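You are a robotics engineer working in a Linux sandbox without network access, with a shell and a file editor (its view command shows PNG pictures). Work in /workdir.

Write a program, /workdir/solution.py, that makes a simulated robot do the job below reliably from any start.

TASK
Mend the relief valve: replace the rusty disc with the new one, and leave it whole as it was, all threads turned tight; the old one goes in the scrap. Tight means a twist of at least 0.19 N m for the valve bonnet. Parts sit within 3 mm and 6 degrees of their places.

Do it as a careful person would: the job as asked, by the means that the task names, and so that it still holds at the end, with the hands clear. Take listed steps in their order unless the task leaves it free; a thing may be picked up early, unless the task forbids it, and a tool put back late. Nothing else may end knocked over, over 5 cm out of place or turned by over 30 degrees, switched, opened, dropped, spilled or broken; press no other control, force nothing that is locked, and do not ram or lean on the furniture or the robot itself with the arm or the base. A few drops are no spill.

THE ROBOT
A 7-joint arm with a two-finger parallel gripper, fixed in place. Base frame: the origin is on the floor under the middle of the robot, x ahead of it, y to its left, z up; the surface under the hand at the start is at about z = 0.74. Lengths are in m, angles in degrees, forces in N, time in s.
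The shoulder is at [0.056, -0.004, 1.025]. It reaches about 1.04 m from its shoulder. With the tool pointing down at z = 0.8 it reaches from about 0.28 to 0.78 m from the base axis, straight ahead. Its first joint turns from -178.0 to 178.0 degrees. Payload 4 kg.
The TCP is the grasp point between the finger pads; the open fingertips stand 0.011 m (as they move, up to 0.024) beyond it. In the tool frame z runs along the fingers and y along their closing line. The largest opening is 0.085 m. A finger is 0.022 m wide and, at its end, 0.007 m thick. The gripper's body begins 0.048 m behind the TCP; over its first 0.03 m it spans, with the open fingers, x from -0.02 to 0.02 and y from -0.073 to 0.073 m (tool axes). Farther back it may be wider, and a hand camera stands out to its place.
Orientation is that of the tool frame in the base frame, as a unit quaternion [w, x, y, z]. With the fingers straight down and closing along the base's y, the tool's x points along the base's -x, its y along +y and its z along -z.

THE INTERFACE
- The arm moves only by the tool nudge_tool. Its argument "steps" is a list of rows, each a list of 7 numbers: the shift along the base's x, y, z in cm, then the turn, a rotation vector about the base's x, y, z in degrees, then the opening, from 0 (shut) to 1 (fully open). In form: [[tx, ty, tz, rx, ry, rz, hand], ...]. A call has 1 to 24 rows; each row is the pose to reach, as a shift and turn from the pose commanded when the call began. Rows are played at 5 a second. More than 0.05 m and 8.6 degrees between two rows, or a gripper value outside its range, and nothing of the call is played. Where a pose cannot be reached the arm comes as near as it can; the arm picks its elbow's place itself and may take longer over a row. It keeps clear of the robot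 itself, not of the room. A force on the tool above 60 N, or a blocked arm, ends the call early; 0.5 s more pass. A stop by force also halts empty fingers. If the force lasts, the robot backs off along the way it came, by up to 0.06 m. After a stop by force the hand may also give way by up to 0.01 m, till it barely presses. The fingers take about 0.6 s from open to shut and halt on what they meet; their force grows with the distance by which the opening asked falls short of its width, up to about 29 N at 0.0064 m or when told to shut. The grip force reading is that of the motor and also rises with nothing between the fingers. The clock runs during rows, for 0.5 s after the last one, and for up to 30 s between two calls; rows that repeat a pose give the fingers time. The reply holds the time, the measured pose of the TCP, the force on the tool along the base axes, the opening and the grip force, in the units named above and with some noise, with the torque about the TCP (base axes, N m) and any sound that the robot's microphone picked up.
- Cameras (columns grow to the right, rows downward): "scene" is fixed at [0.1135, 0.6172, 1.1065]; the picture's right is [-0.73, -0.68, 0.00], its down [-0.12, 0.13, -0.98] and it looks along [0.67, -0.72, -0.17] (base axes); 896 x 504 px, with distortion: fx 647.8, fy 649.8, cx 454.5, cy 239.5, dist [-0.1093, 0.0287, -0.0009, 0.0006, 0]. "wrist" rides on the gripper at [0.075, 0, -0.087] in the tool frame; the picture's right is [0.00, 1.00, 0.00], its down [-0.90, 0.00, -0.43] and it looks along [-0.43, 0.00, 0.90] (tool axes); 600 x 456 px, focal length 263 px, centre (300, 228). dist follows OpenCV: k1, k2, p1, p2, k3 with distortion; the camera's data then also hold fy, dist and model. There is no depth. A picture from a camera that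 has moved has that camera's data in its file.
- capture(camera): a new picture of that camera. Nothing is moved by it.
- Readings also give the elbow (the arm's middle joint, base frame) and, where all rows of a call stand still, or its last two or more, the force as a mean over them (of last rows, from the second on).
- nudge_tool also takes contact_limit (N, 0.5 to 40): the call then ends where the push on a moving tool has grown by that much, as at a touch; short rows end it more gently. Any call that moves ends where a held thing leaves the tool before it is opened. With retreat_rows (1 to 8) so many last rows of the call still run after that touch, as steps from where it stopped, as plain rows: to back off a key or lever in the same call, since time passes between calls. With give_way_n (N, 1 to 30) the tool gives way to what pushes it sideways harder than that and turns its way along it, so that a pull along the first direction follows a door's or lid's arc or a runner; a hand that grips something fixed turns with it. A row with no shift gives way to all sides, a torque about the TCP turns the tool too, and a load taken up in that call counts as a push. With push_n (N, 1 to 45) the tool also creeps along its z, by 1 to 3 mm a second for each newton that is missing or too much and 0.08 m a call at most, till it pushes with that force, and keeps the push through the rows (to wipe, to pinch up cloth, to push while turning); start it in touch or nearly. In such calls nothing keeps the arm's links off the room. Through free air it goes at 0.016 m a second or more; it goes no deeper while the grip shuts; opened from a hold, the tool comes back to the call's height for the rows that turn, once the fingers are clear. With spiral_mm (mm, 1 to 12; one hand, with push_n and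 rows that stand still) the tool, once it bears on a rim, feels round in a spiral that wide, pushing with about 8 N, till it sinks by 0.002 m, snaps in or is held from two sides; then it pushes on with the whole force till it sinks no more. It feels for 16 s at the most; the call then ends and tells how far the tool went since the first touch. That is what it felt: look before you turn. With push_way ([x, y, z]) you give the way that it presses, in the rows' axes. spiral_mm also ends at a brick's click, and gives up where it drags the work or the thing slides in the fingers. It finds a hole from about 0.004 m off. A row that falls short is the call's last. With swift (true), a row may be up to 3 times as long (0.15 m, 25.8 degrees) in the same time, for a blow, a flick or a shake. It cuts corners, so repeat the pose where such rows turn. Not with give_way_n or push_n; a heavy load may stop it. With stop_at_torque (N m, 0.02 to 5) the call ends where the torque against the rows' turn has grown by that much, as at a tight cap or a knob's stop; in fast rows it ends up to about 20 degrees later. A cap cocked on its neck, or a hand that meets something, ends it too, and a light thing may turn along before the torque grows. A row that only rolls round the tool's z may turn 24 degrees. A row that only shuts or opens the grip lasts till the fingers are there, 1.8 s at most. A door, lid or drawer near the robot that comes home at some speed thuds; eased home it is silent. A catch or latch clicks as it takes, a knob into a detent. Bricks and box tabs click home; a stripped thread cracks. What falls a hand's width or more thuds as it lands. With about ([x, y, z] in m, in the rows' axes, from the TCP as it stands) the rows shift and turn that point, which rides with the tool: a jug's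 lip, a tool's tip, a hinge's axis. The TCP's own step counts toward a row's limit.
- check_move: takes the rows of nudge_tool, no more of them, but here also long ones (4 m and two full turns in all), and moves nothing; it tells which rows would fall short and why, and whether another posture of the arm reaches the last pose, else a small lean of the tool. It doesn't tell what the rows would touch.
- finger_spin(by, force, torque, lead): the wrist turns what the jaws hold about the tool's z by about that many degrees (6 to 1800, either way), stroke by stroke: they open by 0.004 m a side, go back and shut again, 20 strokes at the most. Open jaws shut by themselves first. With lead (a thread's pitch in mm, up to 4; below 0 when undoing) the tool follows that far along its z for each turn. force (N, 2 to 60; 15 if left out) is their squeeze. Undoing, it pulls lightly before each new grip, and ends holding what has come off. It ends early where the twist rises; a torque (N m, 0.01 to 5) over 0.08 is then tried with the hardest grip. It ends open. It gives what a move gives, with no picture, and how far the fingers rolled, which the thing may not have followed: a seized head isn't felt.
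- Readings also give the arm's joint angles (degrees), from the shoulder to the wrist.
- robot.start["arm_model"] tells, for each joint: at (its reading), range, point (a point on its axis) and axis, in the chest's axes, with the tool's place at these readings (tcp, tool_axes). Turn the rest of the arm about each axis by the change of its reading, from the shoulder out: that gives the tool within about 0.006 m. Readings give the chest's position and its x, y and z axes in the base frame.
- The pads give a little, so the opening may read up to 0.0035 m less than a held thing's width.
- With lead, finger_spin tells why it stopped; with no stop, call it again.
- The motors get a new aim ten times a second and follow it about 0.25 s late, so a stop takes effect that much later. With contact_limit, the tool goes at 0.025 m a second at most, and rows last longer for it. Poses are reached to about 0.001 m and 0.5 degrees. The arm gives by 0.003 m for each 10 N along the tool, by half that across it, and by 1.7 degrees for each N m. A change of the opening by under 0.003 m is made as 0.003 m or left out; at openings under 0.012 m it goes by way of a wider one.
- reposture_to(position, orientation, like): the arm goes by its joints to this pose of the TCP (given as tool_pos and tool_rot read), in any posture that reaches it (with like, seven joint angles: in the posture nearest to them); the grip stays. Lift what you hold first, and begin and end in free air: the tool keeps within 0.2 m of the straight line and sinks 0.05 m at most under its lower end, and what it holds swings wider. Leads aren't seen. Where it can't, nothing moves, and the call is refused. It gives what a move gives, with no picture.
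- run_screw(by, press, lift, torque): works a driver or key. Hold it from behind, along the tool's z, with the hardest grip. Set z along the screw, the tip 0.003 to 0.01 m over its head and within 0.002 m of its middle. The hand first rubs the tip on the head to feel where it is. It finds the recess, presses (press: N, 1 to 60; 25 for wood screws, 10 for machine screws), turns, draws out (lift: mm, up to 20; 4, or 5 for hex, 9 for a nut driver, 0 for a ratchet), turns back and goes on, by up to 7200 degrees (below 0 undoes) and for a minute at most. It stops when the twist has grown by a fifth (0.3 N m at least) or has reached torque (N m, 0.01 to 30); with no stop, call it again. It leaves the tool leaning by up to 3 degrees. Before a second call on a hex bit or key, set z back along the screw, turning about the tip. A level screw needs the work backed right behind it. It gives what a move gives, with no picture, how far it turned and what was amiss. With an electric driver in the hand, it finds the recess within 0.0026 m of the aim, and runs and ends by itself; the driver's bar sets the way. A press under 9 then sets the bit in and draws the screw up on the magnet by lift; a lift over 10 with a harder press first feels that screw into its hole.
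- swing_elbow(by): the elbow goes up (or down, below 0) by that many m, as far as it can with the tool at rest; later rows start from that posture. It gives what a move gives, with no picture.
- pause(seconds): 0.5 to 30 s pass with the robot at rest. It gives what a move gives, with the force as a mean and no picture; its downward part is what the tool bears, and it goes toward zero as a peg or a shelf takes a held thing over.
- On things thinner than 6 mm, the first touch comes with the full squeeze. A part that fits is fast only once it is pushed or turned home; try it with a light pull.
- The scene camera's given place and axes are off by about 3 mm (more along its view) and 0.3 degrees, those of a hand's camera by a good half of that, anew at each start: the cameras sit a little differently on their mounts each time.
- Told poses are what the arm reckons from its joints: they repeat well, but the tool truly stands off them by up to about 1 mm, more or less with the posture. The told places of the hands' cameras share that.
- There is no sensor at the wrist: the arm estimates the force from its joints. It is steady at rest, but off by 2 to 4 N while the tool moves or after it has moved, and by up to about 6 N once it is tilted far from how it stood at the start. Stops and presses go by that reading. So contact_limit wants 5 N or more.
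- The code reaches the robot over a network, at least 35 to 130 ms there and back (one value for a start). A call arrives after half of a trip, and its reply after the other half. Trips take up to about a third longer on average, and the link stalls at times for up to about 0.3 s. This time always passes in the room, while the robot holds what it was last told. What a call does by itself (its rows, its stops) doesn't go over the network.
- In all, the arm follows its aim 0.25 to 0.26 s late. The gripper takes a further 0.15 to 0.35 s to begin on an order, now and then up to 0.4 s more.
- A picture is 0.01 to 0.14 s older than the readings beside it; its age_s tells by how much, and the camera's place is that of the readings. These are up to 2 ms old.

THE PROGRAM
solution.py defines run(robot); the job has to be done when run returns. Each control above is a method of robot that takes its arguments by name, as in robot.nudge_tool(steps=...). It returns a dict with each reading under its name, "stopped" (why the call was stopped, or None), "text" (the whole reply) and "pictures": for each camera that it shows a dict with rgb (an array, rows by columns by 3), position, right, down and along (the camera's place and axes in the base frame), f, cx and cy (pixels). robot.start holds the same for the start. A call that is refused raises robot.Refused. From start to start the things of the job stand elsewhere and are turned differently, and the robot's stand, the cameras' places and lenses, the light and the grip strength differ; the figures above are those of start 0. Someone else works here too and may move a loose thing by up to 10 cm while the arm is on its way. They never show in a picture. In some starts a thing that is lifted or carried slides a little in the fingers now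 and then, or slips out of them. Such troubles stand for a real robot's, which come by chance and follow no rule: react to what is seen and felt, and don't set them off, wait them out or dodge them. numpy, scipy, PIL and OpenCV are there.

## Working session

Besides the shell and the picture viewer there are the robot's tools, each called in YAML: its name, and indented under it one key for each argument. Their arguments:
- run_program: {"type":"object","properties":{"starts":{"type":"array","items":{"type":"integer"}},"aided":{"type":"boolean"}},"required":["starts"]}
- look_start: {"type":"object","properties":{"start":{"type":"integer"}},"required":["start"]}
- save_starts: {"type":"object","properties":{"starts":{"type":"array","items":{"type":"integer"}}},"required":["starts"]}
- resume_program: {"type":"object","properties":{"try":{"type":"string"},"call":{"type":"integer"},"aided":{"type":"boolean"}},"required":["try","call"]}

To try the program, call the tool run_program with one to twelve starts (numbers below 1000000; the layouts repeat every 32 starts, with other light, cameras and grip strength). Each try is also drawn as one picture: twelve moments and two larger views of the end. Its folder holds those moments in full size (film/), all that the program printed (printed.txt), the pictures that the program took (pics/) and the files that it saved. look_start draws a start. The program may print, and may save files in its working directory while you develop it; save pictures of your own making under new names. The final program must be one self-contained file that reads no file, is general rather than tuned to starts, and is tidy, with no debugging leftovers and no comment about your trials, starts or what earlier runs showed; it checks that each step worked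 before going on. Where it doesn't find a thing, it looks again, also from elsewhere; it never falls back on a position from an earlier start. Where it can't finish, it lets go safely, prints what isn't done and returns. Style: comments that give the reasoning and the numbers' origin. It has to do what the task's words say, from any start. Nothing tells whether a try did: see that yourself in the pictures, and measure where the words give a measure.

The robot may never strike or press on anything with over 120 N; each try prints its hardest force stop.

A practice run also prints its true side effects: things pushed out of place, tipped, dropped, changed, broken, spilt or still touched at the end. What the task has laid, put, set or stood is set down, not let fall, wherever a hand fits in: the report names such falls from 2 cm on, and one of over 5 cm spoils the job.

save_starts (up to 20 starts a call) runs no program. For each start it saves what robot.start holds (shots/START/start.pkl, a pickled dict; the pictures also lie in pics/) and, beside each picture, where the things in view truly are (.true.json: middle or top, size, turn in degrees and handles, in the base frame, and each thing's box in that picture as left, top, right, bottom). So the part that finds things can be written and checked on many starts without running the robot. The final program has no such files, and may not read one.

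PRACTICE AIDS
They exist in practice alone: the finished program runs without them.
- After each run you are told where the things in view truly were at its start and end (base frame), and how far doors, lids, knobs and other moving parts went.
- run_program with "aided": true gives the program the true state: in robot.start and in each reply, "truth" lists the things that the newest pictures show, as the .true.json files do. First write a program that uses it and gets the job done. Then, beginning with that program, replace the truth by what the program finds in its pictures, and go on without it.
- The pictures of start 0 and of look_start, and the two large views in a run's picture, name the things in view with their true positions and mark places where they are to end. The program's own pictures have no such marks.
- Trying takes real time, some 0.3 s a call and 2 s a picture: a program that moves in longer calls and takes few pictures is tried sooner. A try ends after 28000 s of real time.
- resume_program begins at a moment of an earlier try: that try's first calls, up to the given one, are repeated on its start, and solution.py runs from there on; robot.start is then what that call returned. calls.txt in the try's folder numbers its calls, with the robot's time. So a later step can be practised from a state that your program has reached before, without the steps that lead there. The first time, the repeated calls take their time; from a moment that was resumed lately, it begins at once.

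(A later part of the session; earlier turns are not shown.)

```bash
cd /workdir; ls; wc -l src/* dev/*; cat dev/build.sh; cat dev/harness.py; cat dev/drops.py; cat /tmp/cfg.py; cat dev/lg.sh
```

```text
__pycache__
dev
pics
runs
shots
solution.py
src
start0
   465 src/a_vision.py
   224 src/b_arm.py
   346 src/c_bench.py
   719 src/d_job.py
   139 dev/b1.py
    68 dev/base1.py
     3 dev/build.sh
    48 dev/calib.py
    17 dev/drops.py
    12 dev/e1.py
    10 dev/e2.py
    28 dev/e3.py
    93 dev/harness.py
     3 dev/lg.sh
    44 dev/lib0.py
    20 dev/mont.py
    41 dev/off.py
    78 dev/shape.py
    41 dev/tune.py
    88 dev/vis0.py
    11 dev/vs.py
  2498 total
#!/bin/bash
# build.sh [extra files...] : solution.py = program (+ dev extras)
cd /workdir && cat src/a_vision.py src/b_arm.py src/c_bench.py src/d_job.py "$@" > solution.py && python3 -m py_compile solution.py && wc -l solution.py


# ===================== DEV HARNESS (not part of the final program) =====================
import pickle as _pk, time as _time, traceback as _tb, builtins as _bi
np.set_printoptions(precision=4, suppress=True, linewidth=250)
_log = open('log.txt', 'w', buffering=1)
_S = dict(depth=0, clock=0.0, n=0, job=None, events=[], truth={})
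def _L(*a): _bi.print('%6.1f' % _S['clock'], '  ' * _S['depth'], *a, file=_log)
def _fmt(x):
    if isinstance(x, Part): return x.name
    if isinstance(x, Sighting): return 'S(%s e%.2f c%.2f n%d m%.1f)' % (_fmt(x.pose), x.edges, x.colour, x.count, x.merit)
    if isinstance(x, Pose): return 'P(%s lean %.1f az %.0f)' % (np.round(x.base, 4), lean_of(x.axis), azimuth_of(x.axis))
    if isinstance(x, Hand): return 'H(%s %.0f %.1f)' % (np.round(x.tcp, 4), x.yaw, x.tilt)
    if isinstance(x, Grip): return 'G(yaw %.0f tilt %.0f pinch %s spare %.0f)' % (x.yaw, x.tilt, np.round(x.pinch * 1e3, 1), x.spare * 1e3)
    if isinstance(x, View): return 'v%d' % getattr(x, 'no', -1)
    if isinstance(x, (list, tuple)): return '[' + ', '.join(_fmt(y) for y in x[:6]) + ']'
    if isinstance(x, float): return '%.4f' % x
    return str(x)
def _trace(cls, name, quiet=False):
    f = getattr(cls, name)
    def g(self, *a, **k):
        if not quiet: _L('>', name, *[_fmt(x) for x in a])
        _S['depth'] += 1; t0 = _time.process_time()
        try: r = f(self, *a, **k)
        except (Upset, GiveUp) as e:
            if not hasattr(e, 'told'):
                e.told = True; _L('!!', type(e).__name__, name, e); _S['events'].append('%.0f %s' % (_S['clock'], str(e)[:48]))
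            raise
        finally: _S['depth'] -= 1
        if quiet or r is not None: _L('<', name, *([_fmt(x) for x in a] if quiet else []), '=', _fmt(r), 'cpu %.1f' % (_time.process_time() - t0))
        return r
    setattr(cls, name, g)
for _n in 'survey search approach pick check_hold lift_clear set_down set_aside scrap insert recover transfer unscrew screw_on stroke comes_up withdraw travel look_at unwind sits_at'.split(): _trace(Job, _n)
for _n in 'can_visit plan_set_aside let_go'.split(): _trace(Job, _n, True)
for _n in 'find_valve find_tray identify'.split(): _trace(Bench, _n, True)
_fit = Match.fit
def _fit2(self, pose, play, *a):
    r = _fit(self, pose, play, *a)
    if play is SLIDING or play is RISING: _L('fit', _fmt(self.views), _fmt(r), 'moved', np.round((r.pose.base - pose.base) * 1e3, 1) if r.pose else None)
    return r
Match.fit = _fit2
_vinit = View.__init__
def _vinit2(self, picture, *a): _vinit(self, picture, *a); self.no = picture.get('no', -1)
View.__init__ = _vinit2
_shoot = Arm.shoot
def _shoot2(self):
    r = _shoot(self); _S['n'] += 1; r[0]['no'] = _S['n']; job = _S['job']; b = job.bench
    _pk.dump(dict(shot=({k: v for k, v in r[0].items()}, *r[1:]), white=job.white, mount=job.mount and tuple(job.mount), truth=_S.get('last_truth'),
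                  valve=b.valve, tray=b.tray, parts={p.name: (p.pose and tuple(p.pose), p.found) for p in b.parts},
                  hold=job.hold and (job.hold.part.name, tuple(job.hold.pose), tuple(job.hold.grip))), open('v%03d.pkl' % _S['n'], 'wb'))
    _L('view', _S['n'], r[1], 'w %.4f' % r[3])
    return r
Arm.shoot = _shoot2
_play = Arm.play
def _play2(self, rows, end, **o):
    before = self.aim.tcp; r = _play(self, rows, end, **o)
    _bi.print('%.1f' % _S['clock'], len(rows), int(r), int('contact_limit' in o), *np.round((self.aim.tcp - before) * 1e3, 1), *np.round((self.tcp - self.aim.tcp) * 1e3, 1), file=_err)
    return r
Arm.play = _play2
_cands = Bench.candidates
def _cands2(self, part, views):
    t0 = _time.process_time()
    for s in _cands(self, part, views): _L('candidate', _fmt(s), 'cpu %.1f' % (_time.process_time() - t0)); yield s; t0 = _time.process_time()
    _L('no more candidates cpu %.1f' % (_time.process_time() - t0))
Bench.candidates = _cands2
_err = open('err.txt', 'w', buffering=1)
_jinit = Job.__init__
def _jinit2(self, robot): _jinit(self, robot); _S['job'] = self
Job.__init__ = _jinit2
_STD = ('clock', 'tool_pos', 'tool_rot', 'contact_force', 'moment', 'grip_width', 'grip_force', 'joint angles', 'elbow', 'chest position', 'chest axes', "joints allow a turn about the tool's z of", 'mean force')
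class _Proxy:
    def __init__(s, r): s._r = r; s.start = r.start; s.Refused = r.Refused
    def __getattr__(s, n):
        def call(**k):
            r = getattr(s._r, n)(**k)
            if 'truth' in r and n == 'capture':
                _S['last_truth'] = r['truth']
                for t in r['truth']:
                    key = t['name'] + str(t.get('tilt', 0) > 90); new = (t.get('centre') or t.get('top'), t.get('tilt'))
                    if _S['truth'].get(key) != new: _L('   truth', t['name'], *new)
                    _S['truth'][key] = new
            if 'tool_pos' in r:
                _S['clock'] = r['clock']
                extra = [x[:150] for x in r['text'].split('\n') if x.split(':')[0] not in _STD]
                if n != 'pause' or extra:
                    _L('.', n[:5], len(k.get('steps', ())), 'G' if 'contact_limit' in k else '', r['tool_pos'], 'F', r['contact_force'], 'Mz', r['moment'][2], 'w', r['grip_width'], 'J', [round(j) for j in r['joint angles']], *extra)
            return r
        return call
_run = run
def run(robot):
    try: _run(_Proxy(robot))
    except Exception: _L(_tb.format_exc()); _bi.print('CRASH', _tb.format_exc()[-400:])
    _bi.print('t=%.0f views=%d' % (_S['clock'], _S['n']), _S['events'])


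# ===================== DEV ONLY: the fingers open at random while carrying, to exercise the recovery =====================
_play3 = Arm.play
def _play4(self, rows, end, **o):
    job = _S['job']
    if 'rng' not in _S: _S['rng'] = np.random.default_rng(int(abs(self.tcp).sum() * 1e5) + SEED); _S['drops'] = 0
    rng = _S['rng']; way = length(rows[-1][0])
    if job.hold and self.gripping and len(rows) >= 3 and way > 0.02 and _S['drops'] < MAXDROPS and rng.random() < (0.3 if o else 1) * RATE.get(job.hold.part.name, RATE['']):
        _S['drops'] += 1; k = int(rng.integers(0, len(rows))); steps = self.steps(rows[:k + 3])
        for r in steps[k:]: r[6] = (self.width + 0.007) / FULL_OPENING
        steps += [steps[-1]] * max(0, k + 3 - len(steps))
        self.read(self.robot.nudge_tool(steps=steps[:24])); self.resync(); self.wait(0.6)
        _L('DROP', job.hold.part.name, self.tcp); self.opening = self.width
        raise Upset('DROP ' + job.hold.part.name)
    return _play3(self, rows, end, **o)
Arm.play = _play4
SEED, MAXDROPS, RATE = 1, 3, {'': 0.09}
#!/bin/bash
# lg.sh run from to : compact log between two clock times
awk -v a=$2 -v b=$3 '$1+0>=a && $1+0<=b' /workdir/runs/$1/log.txt | grep -v "nudge 2  " | grep -vE "truth (scrap|relief)" | sed -E 's/ J \[[^]]*\]//; s/ Mz [-0-9.]+//; s/ cpu [0-9.]+//; s/ +/ /g; s/the force on the tool changed.*/TOUCH/; s/(left the tool);.*/\1/' | cut -c1-${4:-170}
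```

```bash
cd /workdir; cat src/a_vision.py
```

```text
"""Mend the relief valve: swap its rusty disc for the new one.

The valve is a stack on the disc's stem (guide, lower spring plate, spring, upper spring plate)
under a screwed bonnet. The program unscrews the bonnet, stands each part on a free spot of the
table, puts the rusty disc in the scrap tray, builds the stack up again on the new disc and
screws the bonnet tight.

Everything is found with the wrist camera, by laying the outlines of the parts over its
pictures. Each transfer is a loop of "look where the part is, do the next right thing with it",
so a part that was moved, has slid or has fallen is dealt with by the same code.

Lengths are in m and angles in degrees; tables of dimensions are in mm.
"""
from collections import namedtuple
from itertools import product

import cv2
import numpy as np
from scipy import ndimage
from scipy.spatial.transform import Rotation

MM = 0.001
UP = np.array([0.0, 0.0, 1.0])
TABLE = 0.740  # height of the work surface, from the robot's description

# Every part is round, so a point and a direction say all about how it lies.
Pose = namedtuple("Pose", "base axis")


def unit(v):
    return v / np.linalg.norm(v)


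def length(v):
    return float(np.linalg.norm(v))


def toward(azimuth, lean=90.0):
    """Unit vector that leans from the vertical towards the given compass direction."""
    a, t = np.radians([azimuth, lean])
    return np.array([np.cos(a) * np.sin(t), np.sin(a) * np.sin(t), np.cos(t)])


def azimuth_of(v):
    return float(np.degrees(np.arctan2(v[1], v[0])))


def lean_of(axis):
    return float(np.degrees(np.arccos(np.clip(axis[2], -1, 1))))


def wrap(angle):
    return (angle + 180.0) % 360.0 - 180.0


def frame_of(axis):
    """Some rotation matrix whose third column is the axis."""
    side = unit(np.cross(axis, [1, 0, 0] if abs(axis[0]) < 0.9 else [0, 1, 0]))
    return np.column_stack([side, np.cross(axis, side), axis])


def ring(radius, height, count):
    a = np.linspace(0, 2 * np.pi, count, endpoint=False)
    return np.column_stack([radius * np.cos(a), radius * np.sin(a), np.full(count, height)])


def lattice(reach, step):
    """All shifts within +-reach (x, y, z, in mm) in the given steps, in m."""
    ticks = [np.arange(-(r // step), r // step + 0.5) * step * MM for r in reach]
    return np.stack(np.meshgrid(*ticks), -1).reshape(-1, 3)


def fingertip(width):
    """How far the fingertips stand beyond the TCP at an opening.

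    The fingers swing on 57 mm links; that gives the stated 11 mm open and 24 mm shut.
    """
    swing = np.arcsin((width / 2 - 0.006) / 0.057)
    return 0.0243 - 0.057 * (1 - np.cos(swing))


# --------------------------------------------------------------------------------------------
# Pictures
# --------------------------------------------------------------------------------------------

# The wrist camera's nominal place, and its right, down and along axes, in the tool frame.
Mount = namedtuple("Mount", "place axes")
NOMINAL_MOUNT = Mount(np.array([0.075, 0.0, -0.088]),
                      np.array([[0.0, 1.0, 0.0], toward(180, 115.46), toward(180, 25.46)]))

# Hue range, least and most saturation, least and most brightness of each material, after the
# picture has been divided by the colour of the grey table. The ranges lie wide around what
# the materials measure: brass 32-42 deg, paint 136, rust 12-17, tray 2, base plate 216.
COLOURS = {
    "brass": (22, 65, 0.25, 1.0, 0.2, 9.0),
    "green": (100, 170, 0.22, 1.0, 0.1, 9.0),
    "patina": (20, 190, 0.08, 0.6, 0.08, 2.0),
    "rust": (2, 24, 0.3, 1.0, 0.08, 1.6),
    "red": (-20, 10, 0.45, 1.0, 0.2, 9.0),
    "blue": (195, 240, 0.15, 1.0, 0.2, 9.0),
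    "steel": (-20, 340, 0.0, 0.2, 0.3, 9.0),
    "table": (-20, 340, 0.0, 0.055, 0.45, 1.5),
    "paper": (20, 80, 0.055, 0.22, 1.05, 9.0),
}


def table_colour(pictures):
    """The colour that most of the pictures show above the fingers, which is the table's."""
    pixels = np.vstack([cv2.blur(p[:260], (5, 5))[::4, ::4].reshape(-1, 3) for p in pictures])
    pixels = pixels + 1.0
    colour = np.median(pixels, axis=0)
    for _ in range(3):
        ratio = pixels / colour
        tint = np.abs(ratio / ratio.mean(1, keepdims=True) - 1).max(1)
        colour = np.median(pixels[tint <= max(0.04, np.quantile(tint, 0.2))], axis=0)
    return colour


class View:
    """One wrist picture with the pose and opening of the hand that took it."""

    def __init__(self, picture, tcp, tool, width, white, mount):
        self.tcp, self.tool, self.width = tcp, tool, width
        self.place(mount)
        self.focal = picture["f"]
        self.centre = np.array([picture["cx"], picture["cy"]]) - 0.5
        self.size = np.array(picture["rgb"].shape[1::-1])
        image = (picture["rgb"] / white).astype(np.float32)
        self.hsv = cv2.cvtColor(cv2.GaussianBlur(image, (0, 0), 1.5), cv2.COLOR_RGB2HSV)
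        self.glare = cv2.blur(picture["rgb"], (3, 3)).min(2) > 235
        # Edges are taken from brightness and two colour differences together, because brass
        # and grey steel can be just as bright as the table.
        r, g, b = image.transpose(2, 0, 1)
        channels = np.dstack([(r + g + b) / 3, 0.8 * (r - b), g - (r + b) / 2])
        channels = cv2.GaussianBlur(channels, (0, 0), 0.7)
        self.gx = cv2.Sobel(channels, -1, 1, 0, scale=1 / 8)
        self.gy = cv2.Sobel(channels, -1, 0, 1, scale=1 / 8)
        # An edge counts half when it is 2.5 times as steep as this picture's grain.
        self.faint = 2.5 * float(np.median(np.linalg.norm(self.gx[:260], axis=2))) + 0.008
        self.maps = {}

    def place(self, mount):
        self.eye = self.tcp + self.tool @ mount.place
        self.axes = mount.axes @ self.tool.T

    def pixels(self, points):
        q = (points - self.eye) @ self.axes.T
        return self.centre + self.focal * q[..., :2] / np.maximum(q[..., 2:], MM)

    def on_level(self, pixels, height):
        """Where the rays through the pixels meet a level plane."""
        flat = (np.asarray(pixels, float) - self.centre) / self.focal
        ray = np.concatenate([flat, np.ones_like(flat[..., :1])], -1) @ self.axes
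        return self.eye + ray * (height - self.eye[2]) / np.minimum(ray[..., 2:], -0.05)

    def sees(self, points):
        """Which points are in the picture and not behind the hand."""
        uv = self.pixels(points)
        # The palm fills the picture from row 392 down.
        seen = (uv > 3).all(1) & (uv < [self.size[0] - 4, 392]).all(1)
        local, eye = (points - self.tcp) @ self.tool, (self.eye - self.tcp) @ self.tool
        # Follow each line of sight through four slices of the 22 mm wide fingers, which
        # thicken from the tip and end in the wide knuckles 30 mm farther back.
        for x in (0.012, 0.004, -0.004, -0.012):
            t = (x - local[:, 0]) / (eye[0] - local[:, 0] + 1e-9)
            cut = local + t[:, None] * (eye - local)
            back = fingertip(self.width) + 0.5 * MM - cut[:, 2]
            out = np.abs(cut[:, 1]) - self.width / 2 + 0.5 * MM
            thickness = np.where(back > 0.03, 1.0, 0.010 + 0.3 * back)
            seen &= ~((t > 0) & (t < 1) & (back > 0) & (out > 0) & (out < thickness))
        return seen

    def colour(self, name):
        """1 where the picture has the material's colour, else 0."""
        if name not in self.maps:
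            h0, h1, s0, s1, v0, v1 = COLOURS[name]
            h, s, v = self.hsv.transpose(2, 0, 1)
            h = np.where(h > 340, h - 360, h)
            mask = (h >= h0) & (h <= h1) & (s >= s0) & (s <= s1) & (v >= v0) & (v <= v1)
            if name in ("brass", "paper"):
                mask |= self.glare
            self.maps[name] = mask.astype(np.float32)
        return self.maps[name]

    def lines(self, blur):
        """Edge directions as (cos 2a, sin 2a), so that a line's two sides count alike."""
        if blur not in self.maps:
            xx, yy, xy = ((a * b).sum(2) for a, b in
                          ((self.gx, self.gx), (self.gy, self.gy), (self.gx, self.gy)))
            power = xx + yy
            crest = power / (cv2.dilate(power, np.ones((3, 3))) + 1e-9)
            field = np.dstack([xx - yy, 2 * xy]) * (crest / (power + self.faint ** 2))[..., None]
            # Blurring lets a coarse search feel an edge from farther off; the factor makes up
            # for what it takes from the height of a crest about 0.9 px wide.
            self.maps[blur] = cv2.GaussianBlur(field, (0, 0), blur) * np.hypot(1, blur / 0.9)
        return self.maps[blur]

    def read(self, image, points):
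        """The image's values at a two-dimensional array of points."""
        return cv2.remap(image, self.pixels(points).astype(np.float32), None, cv2.INTER_LINEAR)

    def normals(self, points, tangents):
        along = self.pixels(points + 0.1 * MM * tangents) - self.pixels(points)
        along /= np.linalg.norm(along, axis=1, keepdims=True) + 1e-12
        return along[:, ::-1] * [1, -1]

    def agreement(self, points, tangents, shifts, blur):
        """For each shift of an outline, the summed agreement of the picture's edges with it."""
        nx, ny = self.normals(points, tangents).T
        twice = np.column_stack([nx * nx - ny * ny, 2 * nx * ny])
        return np.einsum("snk,nk->s", self.read(self.lines(blur), points + shifts[:, None]), twice)

    def misfit(self, points, tangents, reach):
        """Looks across an outline for the nearest edge, up to reach pixels away.

        Gives for each point the edge's offset in pixels, a weight from 0 to 1, and how the
        offset changes when the point moves.
        """
        normal = self.normals(points, tangents)
        steps = np.arange(-reach - 0.5, reach + 0.51, 0.5)
        slope = 0
        for aside in (-1, 0, 1):
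            start = self.pixels(points) + aside * normal[:, ::-1] * [-1, 1]
            at = (start[:, None] + steps[:, None] * normal[:, None]).astype(np.float32)
            slope = (slope + cv2.remap(self.gx, at, None, cv2.INTER_CUBIC) * normal[:, None, :1]
                     + cv2.remap(self.gy, at, None, cv2.INTER_CUBIC) * normal[:, None, 1:])
        slope = np.linalg.norm(slope, axis=2) / 3
        inner = slope[:, 1:-1]
        crest = (inner >= slope[:, :-2]) & (inner > slope[:, 2:])
        nearness = np.exp(-0.5 * (steps[1:-1] / (0.6 * reach)) ** 2)
        row, best = np.arange(len(points)), np.argmax(crest * np.sqrt(inner) * nearness, axis=1)
        a, b, c = (slope[row, best + k] for k in range(3))
        offset = steps[best + 1] + 0.25 * np.clip((a - c) / np.minimum(a - 2 * b + c, -1e-9), -1, 1)
        weight = crest[row, best] * b ** 2 / (b ** 2 + self.faint ** 2)
        weight = weight / (1 + (offset / (0.45 * reach)) ** 2) ** 2
        q = (points - self.eye) @ self.axes.T
        change = np.column_stack([normal, -(normal * q[:, :2]).sum(1) / q[:, 2]])
        return offset, weight, (change * self.focal / q[:, 2:]) @ self.axes


# Sharp edges of the open hand that the camera always sees, measured on the gripper (tool frame,
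# mm, mirrored in y): the pad's far side, its end, and three edges of the palm's plate.
HAND_EDGES = [((-10.62, 42.5, 6.0), (-10.7, 42.5, -24.0), 16),
              ((7.0, 42.5, 10.32), (-6.0, 42.5, 10.39), 8),
              ((8.91, 9.0, -48.0), (8.91, 14.8, -48.0), 8),
              ((8.45, 7.0, -48.0), (5.87, 1.5, -48.0), 8),
              ((8.2, 15.81, -48.0), (5.0, 16.59, -48.0), 3)]


def calibrate(views):
    """Finds how the camera sits on the hand from where it sees the open fingers.

    Its stated place is off by some 2 mm, and a spring plate has only 0.55 mm play on the stem.
    """
    points, tangents = [], []
    for start, end, count in HAND_EDGES:
        for mirror in ([MM, MM, MM], [MM, -MM, MM]):
            points.append(np.linspace(start, end, count) * mirror)
            tangents.append(np.tile(unit(points[-1][-1] - points[-1][0]), (count, 1)))
    points, tangents = np.vstack(points), np.vstack(tangents)
    spread = np.array([2 * MM] * 3 + [np.radians(0.3)] * 3)  # the stated errors
    shifts = lattice((6, 6, 6), 0.6)
    score = -0.3 * ((shifts / spread[0]) ** 2).sum(1)
    for view in views:
        view.place(NOMINAL_MOUNT)
        score += view.agreement(view.tcp + points @ view.tool.T, tangents @ view.tool.T,
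                                -shifts @ view.tool.T, 0.7) / len(views)
    error = np.concatenate([shifts[np.argmax(score)], np.zeros(3)])

    def mount():
        turn = Rotation.from_rotvec(error[3:]).as_matrix()
        return Mount(NOMINAL_MOUNT.place + error[:3], NOMINAL_MOUNT.axes @ turn.T)

    for reach in (3, 2, 1.5):
        normal, pull = np.diag(spread ** -2), -error / spread ** 2
        for view in views:
            view.place(mount())
            offset, weight, change = view.misfit(view.tcp + points @ view.tool.T,
                                                 tangents @ view.tool.T, reach)
            change = change @ view.tool
            change = -np.hstack([change, np.cross(points - mount().place, change)])
            weighted = change.T * weight / 0.5 ** 2 / len(views)  # edges are good to 0.5 px
            normal, pull = normal + weighted @ change, pull + weighted @ offset
        error += np.linalg.solve(normal, pull)
    for view in views:
        view.place(mount())
    return mount()


# --------------------------------------------------------------------------------------------
# Shapes, and fitting them to pictures
# --------------------------------------------------------------------------------------------

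class Shape:
    """A turned part: tubes (inner radius, outer radius, from, to, material) along its axis,
    and the circles (radius, height) that show as edges."""

    def __init__(self, tubes, rims):
        self.tubes = np.array([t[:4] for t in tubes]) * MM
        self.materials = [t[4] for t in tubes]
        self.rims = np.array(rims) * MM
        self.height = self.tubes[:, 3].max()
        self.radius = self.tubes[:, 1].max()

    def lowest(self, axis):
        """Height of the part's lowest point over its base point."""
        ends = self.tubes[:, 2:] * axis[2]
        return float((ends.min(1) - self.tubes[:, 1] * np.hypot(*axis[:2])).min())

    def hides(self, pose, points, eye):
        """Which points are hidden from the eye. Tubes are shrunk by 0.7 mm for this, so that
        they don't hide their own edges."""
        frame = frame_of(pose.axis)
        start, skin = (points - pose.base) @ frame, 0.7 * MM
        way = (eye - points) @ frame + 1e-9
        nearest = -(start[:, :2] * way[:, :2]).sum(1) / (way[:, :2] ** 2).sum(1)
        hidden = np.zeros(len(points), bool)
        for inner, outer, low, high in self.tubes:
            ends = (np.array([[low + skin], [high - skin]]) - start[:, 2]) / way[:, 2]
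            enter, leave = np.maximum(ends.min(0), 0), np.minimum(ends.max(0), 1)
            at = np.stack([enter, leave, np.clip(nearest, enter, leave)])[..., None]
            radii = np.linalg.norm(start[:, :2] + at * way[:, :2], axis=2)
            hidden |= ((leave > enter) & (radii[2] < outer - skin)
                       & (radii[:2].max(0) > inner + skin * (inner > 0)))
        return hidden

    def outline(self, pose, view):
        """Points and tangents on the rims and the tubes' sides, about 2.5 px apart."""
        frame = frame_of(pose.axis)
        eye = (view.eye - pose.base) @ frame
        step = 2.5 * length(eye) / view.focal
        points = [ring(r, z, max(12, int(2 * np.pi * r / step))) for r, z in self.rims]
        tangents = [np.cross(UP, p) / r for p, (r, _) in zip(points, self.rims)]
        off_axis = np.hypot(*eye[:2])
        for _, radius, low, high in self.tubes[self.tubes[:, 1] < off_axis / 1.2]:
            count = int((high - low) * off_axis / length(eye - low * UP) / step)
            heights = low + (np.arange(count) + 0.5) * (high - low) / max(count, 1)
            graze = np.degrees(np.arccos(radius / off_axis))
            for side in (graze, -graze):
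                points.append(radius * toward(azimuth_of(eye) + side) + heights[:, None] * UP)
                tangents.append(np.tile(UP, (count, 1)))
        return pose.base + np.vstack(points) @ frame.T, np.vstack(tangents) @ frame.T

    def surface(self, pose):
        """Points on the end faces and sides of the tubes, with the material of each."""
        points, materials = [], []
        for (inner, outer, low, high), material in zip(self.tubes, self.materials):
            count = int(np.clip(outer / MM, 4, 12))
            rings = [(0.25 * inner + 0.75 * outer, z) for z in (low, high)]
            rings += [(outer - 0.5 * MM, low + f * (high - low)) for f in (0.3, 0.7)]
            points += [ring(r, z, count) for r, z in rings]
            materials += [material] * 4 * count
        return pose.base + np.vstack(points) @ frame_of(pose.axis).T, np.array(materials)


class Sighting(namedtuple("Sighting", "pose edges colour count")):
    """How well a pose agrees with the pictures: the mean agreement of the edges along count
    outline points (about 0.7 for a part, 0 for clutter) and the share of the right colour."""

    @property
    def merit(self):
        # A longer outline agrees by chance less often.
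        return (self.edges - 0.2) * np.sqrt(self.count) * self.colour

    @property
    def good(self):
        return self.edges > 0.33 and self.colour > 0.45 and self.count >= 30


NOTHING = Sighting(None, 0.0, 0.0, 0)

# How much play a fit has (see Match.fit). One view can't tell distance well, so a part that
# rests on something known is only let slide on it, and one on the valve's axis only rise.
SLIDING = (3, 3, 0.05, 0.05, 0.05, 5)
RISING = (0.5, 0.5, 3, 0.05, 0.05, 5)
FREE = (4, 4, 4, 8, 8, 8)


class Match:
    """Holds a shape against some views; others are (shape, pose) pairs that may hide it."""

    def __init__(self, shape, views, others=()):
        self.shape, self.views, self.others = shape, views, list(others)

    def visible(self, view, pose, points):
        seen = view.sees(points) & ~self.shape.hides(pose, points, view.eye)
        sight = unit(pose.base - view.eye)
        for shape, where in self.others:
            aside = length(np.cross(where.base - view.eye, sight))
            if aside < shape.height + shape.radius + self.shape.height + self.shape.radius:
                seen &= ~shape.hides(where, points, view.eye)
        return seen

    def outlines(self, pose):
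        for view in self.views:
            points, tangents = self.shape.outline(pose, view)
            seen = self.visible(view, pose, points)
            if seen.sum() >= 8:
                yield view, points[seen], tangents[seen]

    def scan(self, pose, shifts=np.zeros((1, 3)), blur=0.7):
        """The best sighting among the shifted copies of a pose."""
        edges, colour, count, spots = np.zeros(len(shifts)), np.zeros(len(shifts)), 0, 0
        surface, materials = self.shape.surface(pose)
        for view, points, tangents in self.outlines(pose):
            edges += view.agreement(points, tangents, shifts, blur)
            count += len(points)
            seen = self.visible(view, pose, surface)
            spots += seen.sum()
            for material in set(materials[seen]):
                at = surface[seen & (materials == material)] + shifts[:, None]
                colour += view.read(view.colour(material), at).sum(1)
        if not spots:
            return NOTHING
        best = np.argmax(edges * colour)
        return Sighting(Pose(pose.base + shifts[best], pose.axis),
                        edges[best] / count, colour[best] / spots, count)

    def fit(self, pose, play, frame=np.eye(3)):
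        """Refines a pose by least squares on the edges.

        play holds how far the middle of the part may be off along the frame's axes (mm) and
        how far it may be turned about them (degrees).
        """
        if pose is None:
            return NOTHING
        spread = np.concatenate([np.multiply(play[:3], MM), np.radians(play[3:])])
        half = self.shape.height / 2
        first, error = Pose(pose.base + half * pose.axis, pose.axis), np.zeros(6)
        for reach in (3, 2.5, 2, 1.5, 1.5):
            normal, pull = np.diag(spread ** -2), -error / spread ** 2
            for view, points, tangents in self.outlines(pose):
                offset, weight, change = view.misfit(points, tangents, reach)
                turn = np.cross(points - pose.base - half * pose.axis, change)
                change = np.hstack([change @ frame, turn @ frame])
                normal = normal + (change.T * weight) @ change
                pull = pull + (change.T * weight) @ offset
            error += np.linalg.solve(normal, pull)
            axis = Rotation.from_rotvec(frame @ error[3:]).apply(first.axis)
            pose = Pose(first.base + frame @ error[:3] - half * axis, axis)
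        return self.scan(pose)


# The dimensions are measured on the parts. Each shape stands as it does in the valve.
LOWER_PLATE = Shape([(4, 15.8, 0, 9.5, "steel"), (4, 9, 9.5, 14, "steel")],
                    [(16, 0.7), (16, 9.1), (9.1, 10), (9, 13.7), (3.8, 13.7), (4.2, 0)])
UPPER_PLATE = Shape([(4, 9, 0, 4.5, "steel"), (4, 15.8, 4.5, 14, "steel")],
                    [(16, 13.3), (16, 4.9), (9.1, 4), (9, 0.3), (3.8, 0.3), (4.2, 14)])
GUIDE = Shape([(5.8, 19, 0, 7, "brass"), (5.8, 22.3, 7, 16.4, "brass"),
               (5.8, 10, 16.4, 26, "brass")],
              [(19, 0.3), (5.8, 0.3), (22.2, 7.5), (22.6, 16.2), (10.1, 17.1), (9.4, 26),
               (5.8, 25.3)])
SPRING = Shape([(10, 14.1, 0, 37, "green")], [(14.2, 2.5), (9.8, 0.5), (14, 36.6), (9.8, 36.7)])
NEW_DISC, RUSTY_DISC = (
    Shape([(0, 13, 0, 3, foot), (0, 14.6, 3, 8, foot), (0, 5.5, 8, 44.5, stem),
           (0, 3.45, 44.5, 102.5, stem)], [(14.7, 7.5), (5.6, 8.3), (5.6, 44.2), (3.5, 102.2)])
    for foot, stem in (("brass", "steel"), ("patina", "rust")))
BONNET = Shape([(0, 28, 0, 15, "brass"), (0, 21.5, 15, 92.4, "brass"),
                (0, 18, 92.4, 96.8, "brass"), (0, 9, 96.8, 102, "steel"),
                (0, 4, 102, 119, "steel")],
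               [(28.5, 0), (27.3, 15), (21.5, 92.4), (18.1, 96.8)])
BODY = Shape([(15, 24, 8, 40, "brass"), (19.6, 27.8, 40, 57, "brass"),
              (19.6, 23.2, 57, 67.5, "brass")], [(28.1, 57.2), (23.3, 67.7), (19.6, 66.8)])
BONNET_TIGHT = TABLE + 0.0585  # height of the bonnet's lower end when it is screwed down
PITCH = 1.5 * MM  # of its thread, which is three turns long
```

```bash
cd /workdir; cat src/b_arm.py
```

```text
# --------------------------------------------------------------------------------------------
# The arm
# --------------------------------------------------------------------------------------------

class Upset(Exception):
    """Something is not as it was believed to be; looking again may sort it out."""


class GiveUp(Exception):
    """The job can't be finished."""


SHOULDER = np.array([0.06, 0.0, 1.025])
FULL_OPENING = 0.085
PAD = 0.011  # half the width of a finger
TOUCH = 7.0  # N; the force reading wanders by up to 4 N while the arm moves


def heading_of(point):
    return azimuth_of(point - SHOULDER)


def near_heading(yaw, point):
    """The same yaw, counted so that the last joint is within half a turn of its middle."""
    return heading_of(point) + wrap(yaw - heading_of(point))


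class Hand(namedtuple("Hand", "tcp yaw tilt")):
    """A pose of the hand with its closing line level. The camera is on the side that yaw
    points to, and tilt swings the fingers from straight down towards that side."""

    @property
    def axes(self):
        x, z = toward(self.yaw, 90 - self.tilt), toward(self.yaw, 180 - self.tilt)
        return np.column_stack([x, np.cross(z, x), z])

    def shifted(self, shift):
        return self._replace(tcp=self.tcp + shift)

    def raised(self, height):
        return self.shifted(height * UP)

    def between(self, other, share):
        return Hand(*(a + share * (b - a) for a, b in zip(self, other)))

    def reachable(self):
        """With the elbow up. By the arm's model the upper arm is 0.421 long, the forearm 0.314
        and the hand 0.310, and the wrist bends by 117 and rolls by 175 degrees at most."""
        fingers = self.axes[:, 2]
        wrist = self.tcp - 0.310 * fingers - SHOULDER
        span = length(wrist)
        if not 0.28 < span < 0.718 or abs(self.yaw - heading_of(self.tcp)) > 150:
            return False
        droop = np.degrees(np.arccos((span ** 2 + 0.314 ** 2 - 0.421 ** 2) / (2 * span * 0.314)))
        forearm = toward(azimuth_of(wrist), lean_of(wrist / span) + droop)
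        return forearm @ fingers > np.cos(np.radians(110))

    def balls(self, width):
        """Balls (x, y, z, radius) that cover the hand; the first eight are its fingers' ends."""
        tip, pad = fingertip(width) / MM, width / 2 / MM
        paired = [(5.5, pad + 3.5, tip - 5.5, 5.5), (-5.5, pad + 3.5, tip - 5.5, 5.5),
                  (4, pad + 5, tip - 18, 7.5), (-4, pad + 5, tip - 18, 7.5),
                  (0, pad + 8, tip - 32, 13), (0, pad + 14, tip - 48, 18),
                  (0, pad / 2 + 34, -54, 21), (0, 46, -80, 22), (0, 14, -68, 22)]
        balls = [(x, side * y, z, r) for x, y, z, r in paired for side in (1, -1)]
        balls += [(80, 0, -100, 22), (50, 0, -105, 20), (60, 0, -158, 25), (-47, 0, -100, 22)]
        balls += [(0, 0, z, 44) for z in range(-110, -320, -40)]  # wrist
        balls = np.array(balls) * MM
        return np.column_stack([self.tcp + balls[:, :3] @ self.axes.T, balls[:, 3]])

    def headroom(self, width):
        """Heights of the lowest fingertip corner, and of the lowest point of the rest."""
        tilt = np.radians(self.tilt)
        corner = self.tcp[2] - fingertip(width) * np.cos(tilt) - PAD * abs(np.sin(tilt))
        balls = self.balls(width)[8:]
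        return corner, (balls[:, 2] - balls[:, 3]).min()


class Arm:
    """Moves the hand. Rows count from the commanded pose, so that is kept track of in aim."""

    def __init__(self, robot):
        self.robot = robot
        self.opening = FULL_OPENING
        self.read(robot.start)
        self.resync()

    def read(self, reply):
        w, x, y, z = reply["tool_rot"]
        self.tool = Rotation.from_quat([x, y, z, w]).as_matrix()
        self.tcp, self.width = np.array(reply["tool_pos"]), reply["grip_width"]
        self.joints, self.text = reply["joint angles"], reply["text"]
        return reply["stopped"]

    def resync(self):
        yaw = near_heading(azimuth_of(self.tool[:, 1]) + 90, self.tcp)
        tilt = np.degrees(np.arctan2(self.tool[2, 0], -self.tool[2, 2]))
        self.aim, self.aim_axes = Hand(self.tcp, yaw, tilt), self.tool

    def rows(self, path):
        """The shift and turn from the commanded pose to each pose of a path."""
        rows, last = [], np.zeros(3)
        for hand in path:
            turn = Rotation.from_matrix(hand.axes @ self.aim_axes.T).as_rotvec(degrees=True)
            long_way = turn * (1 - 360 / max(length(turn), 1e-6))
            last = turn if length(turn - last) <= length(long_way - last) else long_way
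            rows.append((hand.tcp - self.aim.tcp, last))
        return rows

    def steps(self, rows):
        return [[float(x) for x in (*100 * shift, *turn, self.opening / FULL_OPENING)]
                for shift, turn in rows]

    def can(self, path):
        """Asks the robot whether the arm, as it stands, would get through these poses."""
        return "fall short" not in self.robot.check_move(steps=self.steps(self.rows(path)))["text"]

    def play(self, rows, end, **options):
        """Plays rows that lead to the pose end. False if the asked-for touch or torque came."""
        stopped = self.read(self.robot.nudge_tool(steps=self.steps(rows), **options))
        way = rows[-1][0]
        if "out of reach" in self.text:
            self.resync()
            raise Upset("a pose is out of reach")
        if not stopped:
            # A move ends some 0.4 mm off by chance, and aim drifts from what the robot was told
            # by up to 1 mm. Taking over a quarter of each long move's miss removes the drift.
            drift = 0.25 * (self.tcp - end.tcp) * [1, 1, 0] * (length(way) > 0.01)
            self.aim, self.aim_axes = end.shifted(drift), end.axes
        elif "row's line" in stopped:
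            self.aim = self.aim.shifted(way * ((self.tcp - self.aim.tcp) @ way) / (way @ way))
        else:
            self.resync()
        if stopped and "asked" not in stopped:
            raise Upset(stopped)
        return not stopped

    def follow(self, path, **options):
        """Moves through the poses, five a second. False at a touch."""
        for first in range(0, len(path), 22):  # at 8 degrees a row, less than half a turn
            piece = path[first:first + 22]
            if not self.play(self.rows(piece), piece[-1], **options):
                return False
        return True

    def go(self, hand, step=0.03, **options):
        """Moves straight to a pose, by step a row. False at a touch."""
        turn = np.hypot(hand.yaw - self.aim.yaw, hand.tilt - self.aim.tilt)
        count = int(max(length(hand.tcp - self.aim.tcp) / step, turn / 7)) + 1
        return self.follow([self.aim.between(hand, (k + 1) / count) for k in range(count)],
                           **options)

    def feel(self, shift, step):
        """Shifts the hand until it touches something. False if it did.

        The force reading can jump by itself, so a touch has to come twice at the same place.
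        """
        goal, last = self.aim.shifted(shift), None
        while not self.go(goal, step, contact_limit=TOUCH):
            if last is not None and (self.tcp - last) @ unit(shift) < 0.7 * MM:
                return False
            last = self.tcp
        return True

    def centre(self, point, target):
        """Brings a point of the tool frame over the target."""
        self.go(self.aim.shifted((target - self.aim.tcp - self.tool @ point) * [1, 1, 0]))

    def roll(self, by, rise=0.0, step=23.0, **options):
        """Turns the upright hand about the vertical. False if the asked-for torque came."""
        count = int(abs(by) / step) + 1
        rows = [(rise * UP * (k + 1) / count, by * UP * (k + 1) / count) for k in range(count)]
        return self.play(rows, self.aim.raised(rise)._replace(yaw=self.aim.yaw + by), **options)

    def spin(self, by, torque, pitch):
        """Screws on what is between the fingers, by feel. True if the torque was reached."""
        self.read(self.robot.finger_spin(by=by, force=30, torque=torque, lead=pitch / MM))
        self.opening = self.width
        self.resync()
        return "rose to the torque" in self.text

    def open(self, width):
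        self.opening = float(np.clip(width, 0, FULL_OPENING))
        self.play([(np.zeros(3), np.zeros(3))], self.aim)

    def grip(self, width):
        """Shuts the fingers on something of that width; True if they met it.

        9 mm short of the width gives the full force, and should the part go, the fingers won't
        snap on to the stem inside it.
        """
        self.open(width - 9 * MM)
        # The pads give, so the opening may read up to 3.5 mm less.
        return -4.5 * MM < self.width - width < 3 * MM

    @property
    def gripping(self):
        return self.width > self.opening + 2 * MM

    def raise_elbow(self):
        """Rolling the hand far swings the elbow aside, which costs reach. This undoes it."""
        if abs(self.joints[2]) > 30:
            self.read(self.robot.swing_elbow(by=0.3))

    def reposture(self, hand):
        """Goes to a pose with the elbow up and the last joint in the middle of its range."""
        x, y, z, w = Rotation.from_matrix(hand.axes).as_quat().tolist()
        try:
            self.read(self.robot.reposture_to(position=hand.tcp.tolist(), orientation=[w, x, y, z],
                                              like=[heading_of(hand.tcp), 40, 0, 60, 0, 80, 0]))
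            self.resync()
        except self.robot.Refused:
            self.go(hand)

    def wait(self, seconds):
        self.read(self.robot.pause(seconds=seconds))

    def shoot(self):
        """A wrist picture, with the hand's pose and opening read at rest just before it."""
        self.wait(0.5)
        picture = self.robot.capture(camera="wrist")["pictures"]["wrist"]
        return picture, self.tcp, self.tool, self.width
```

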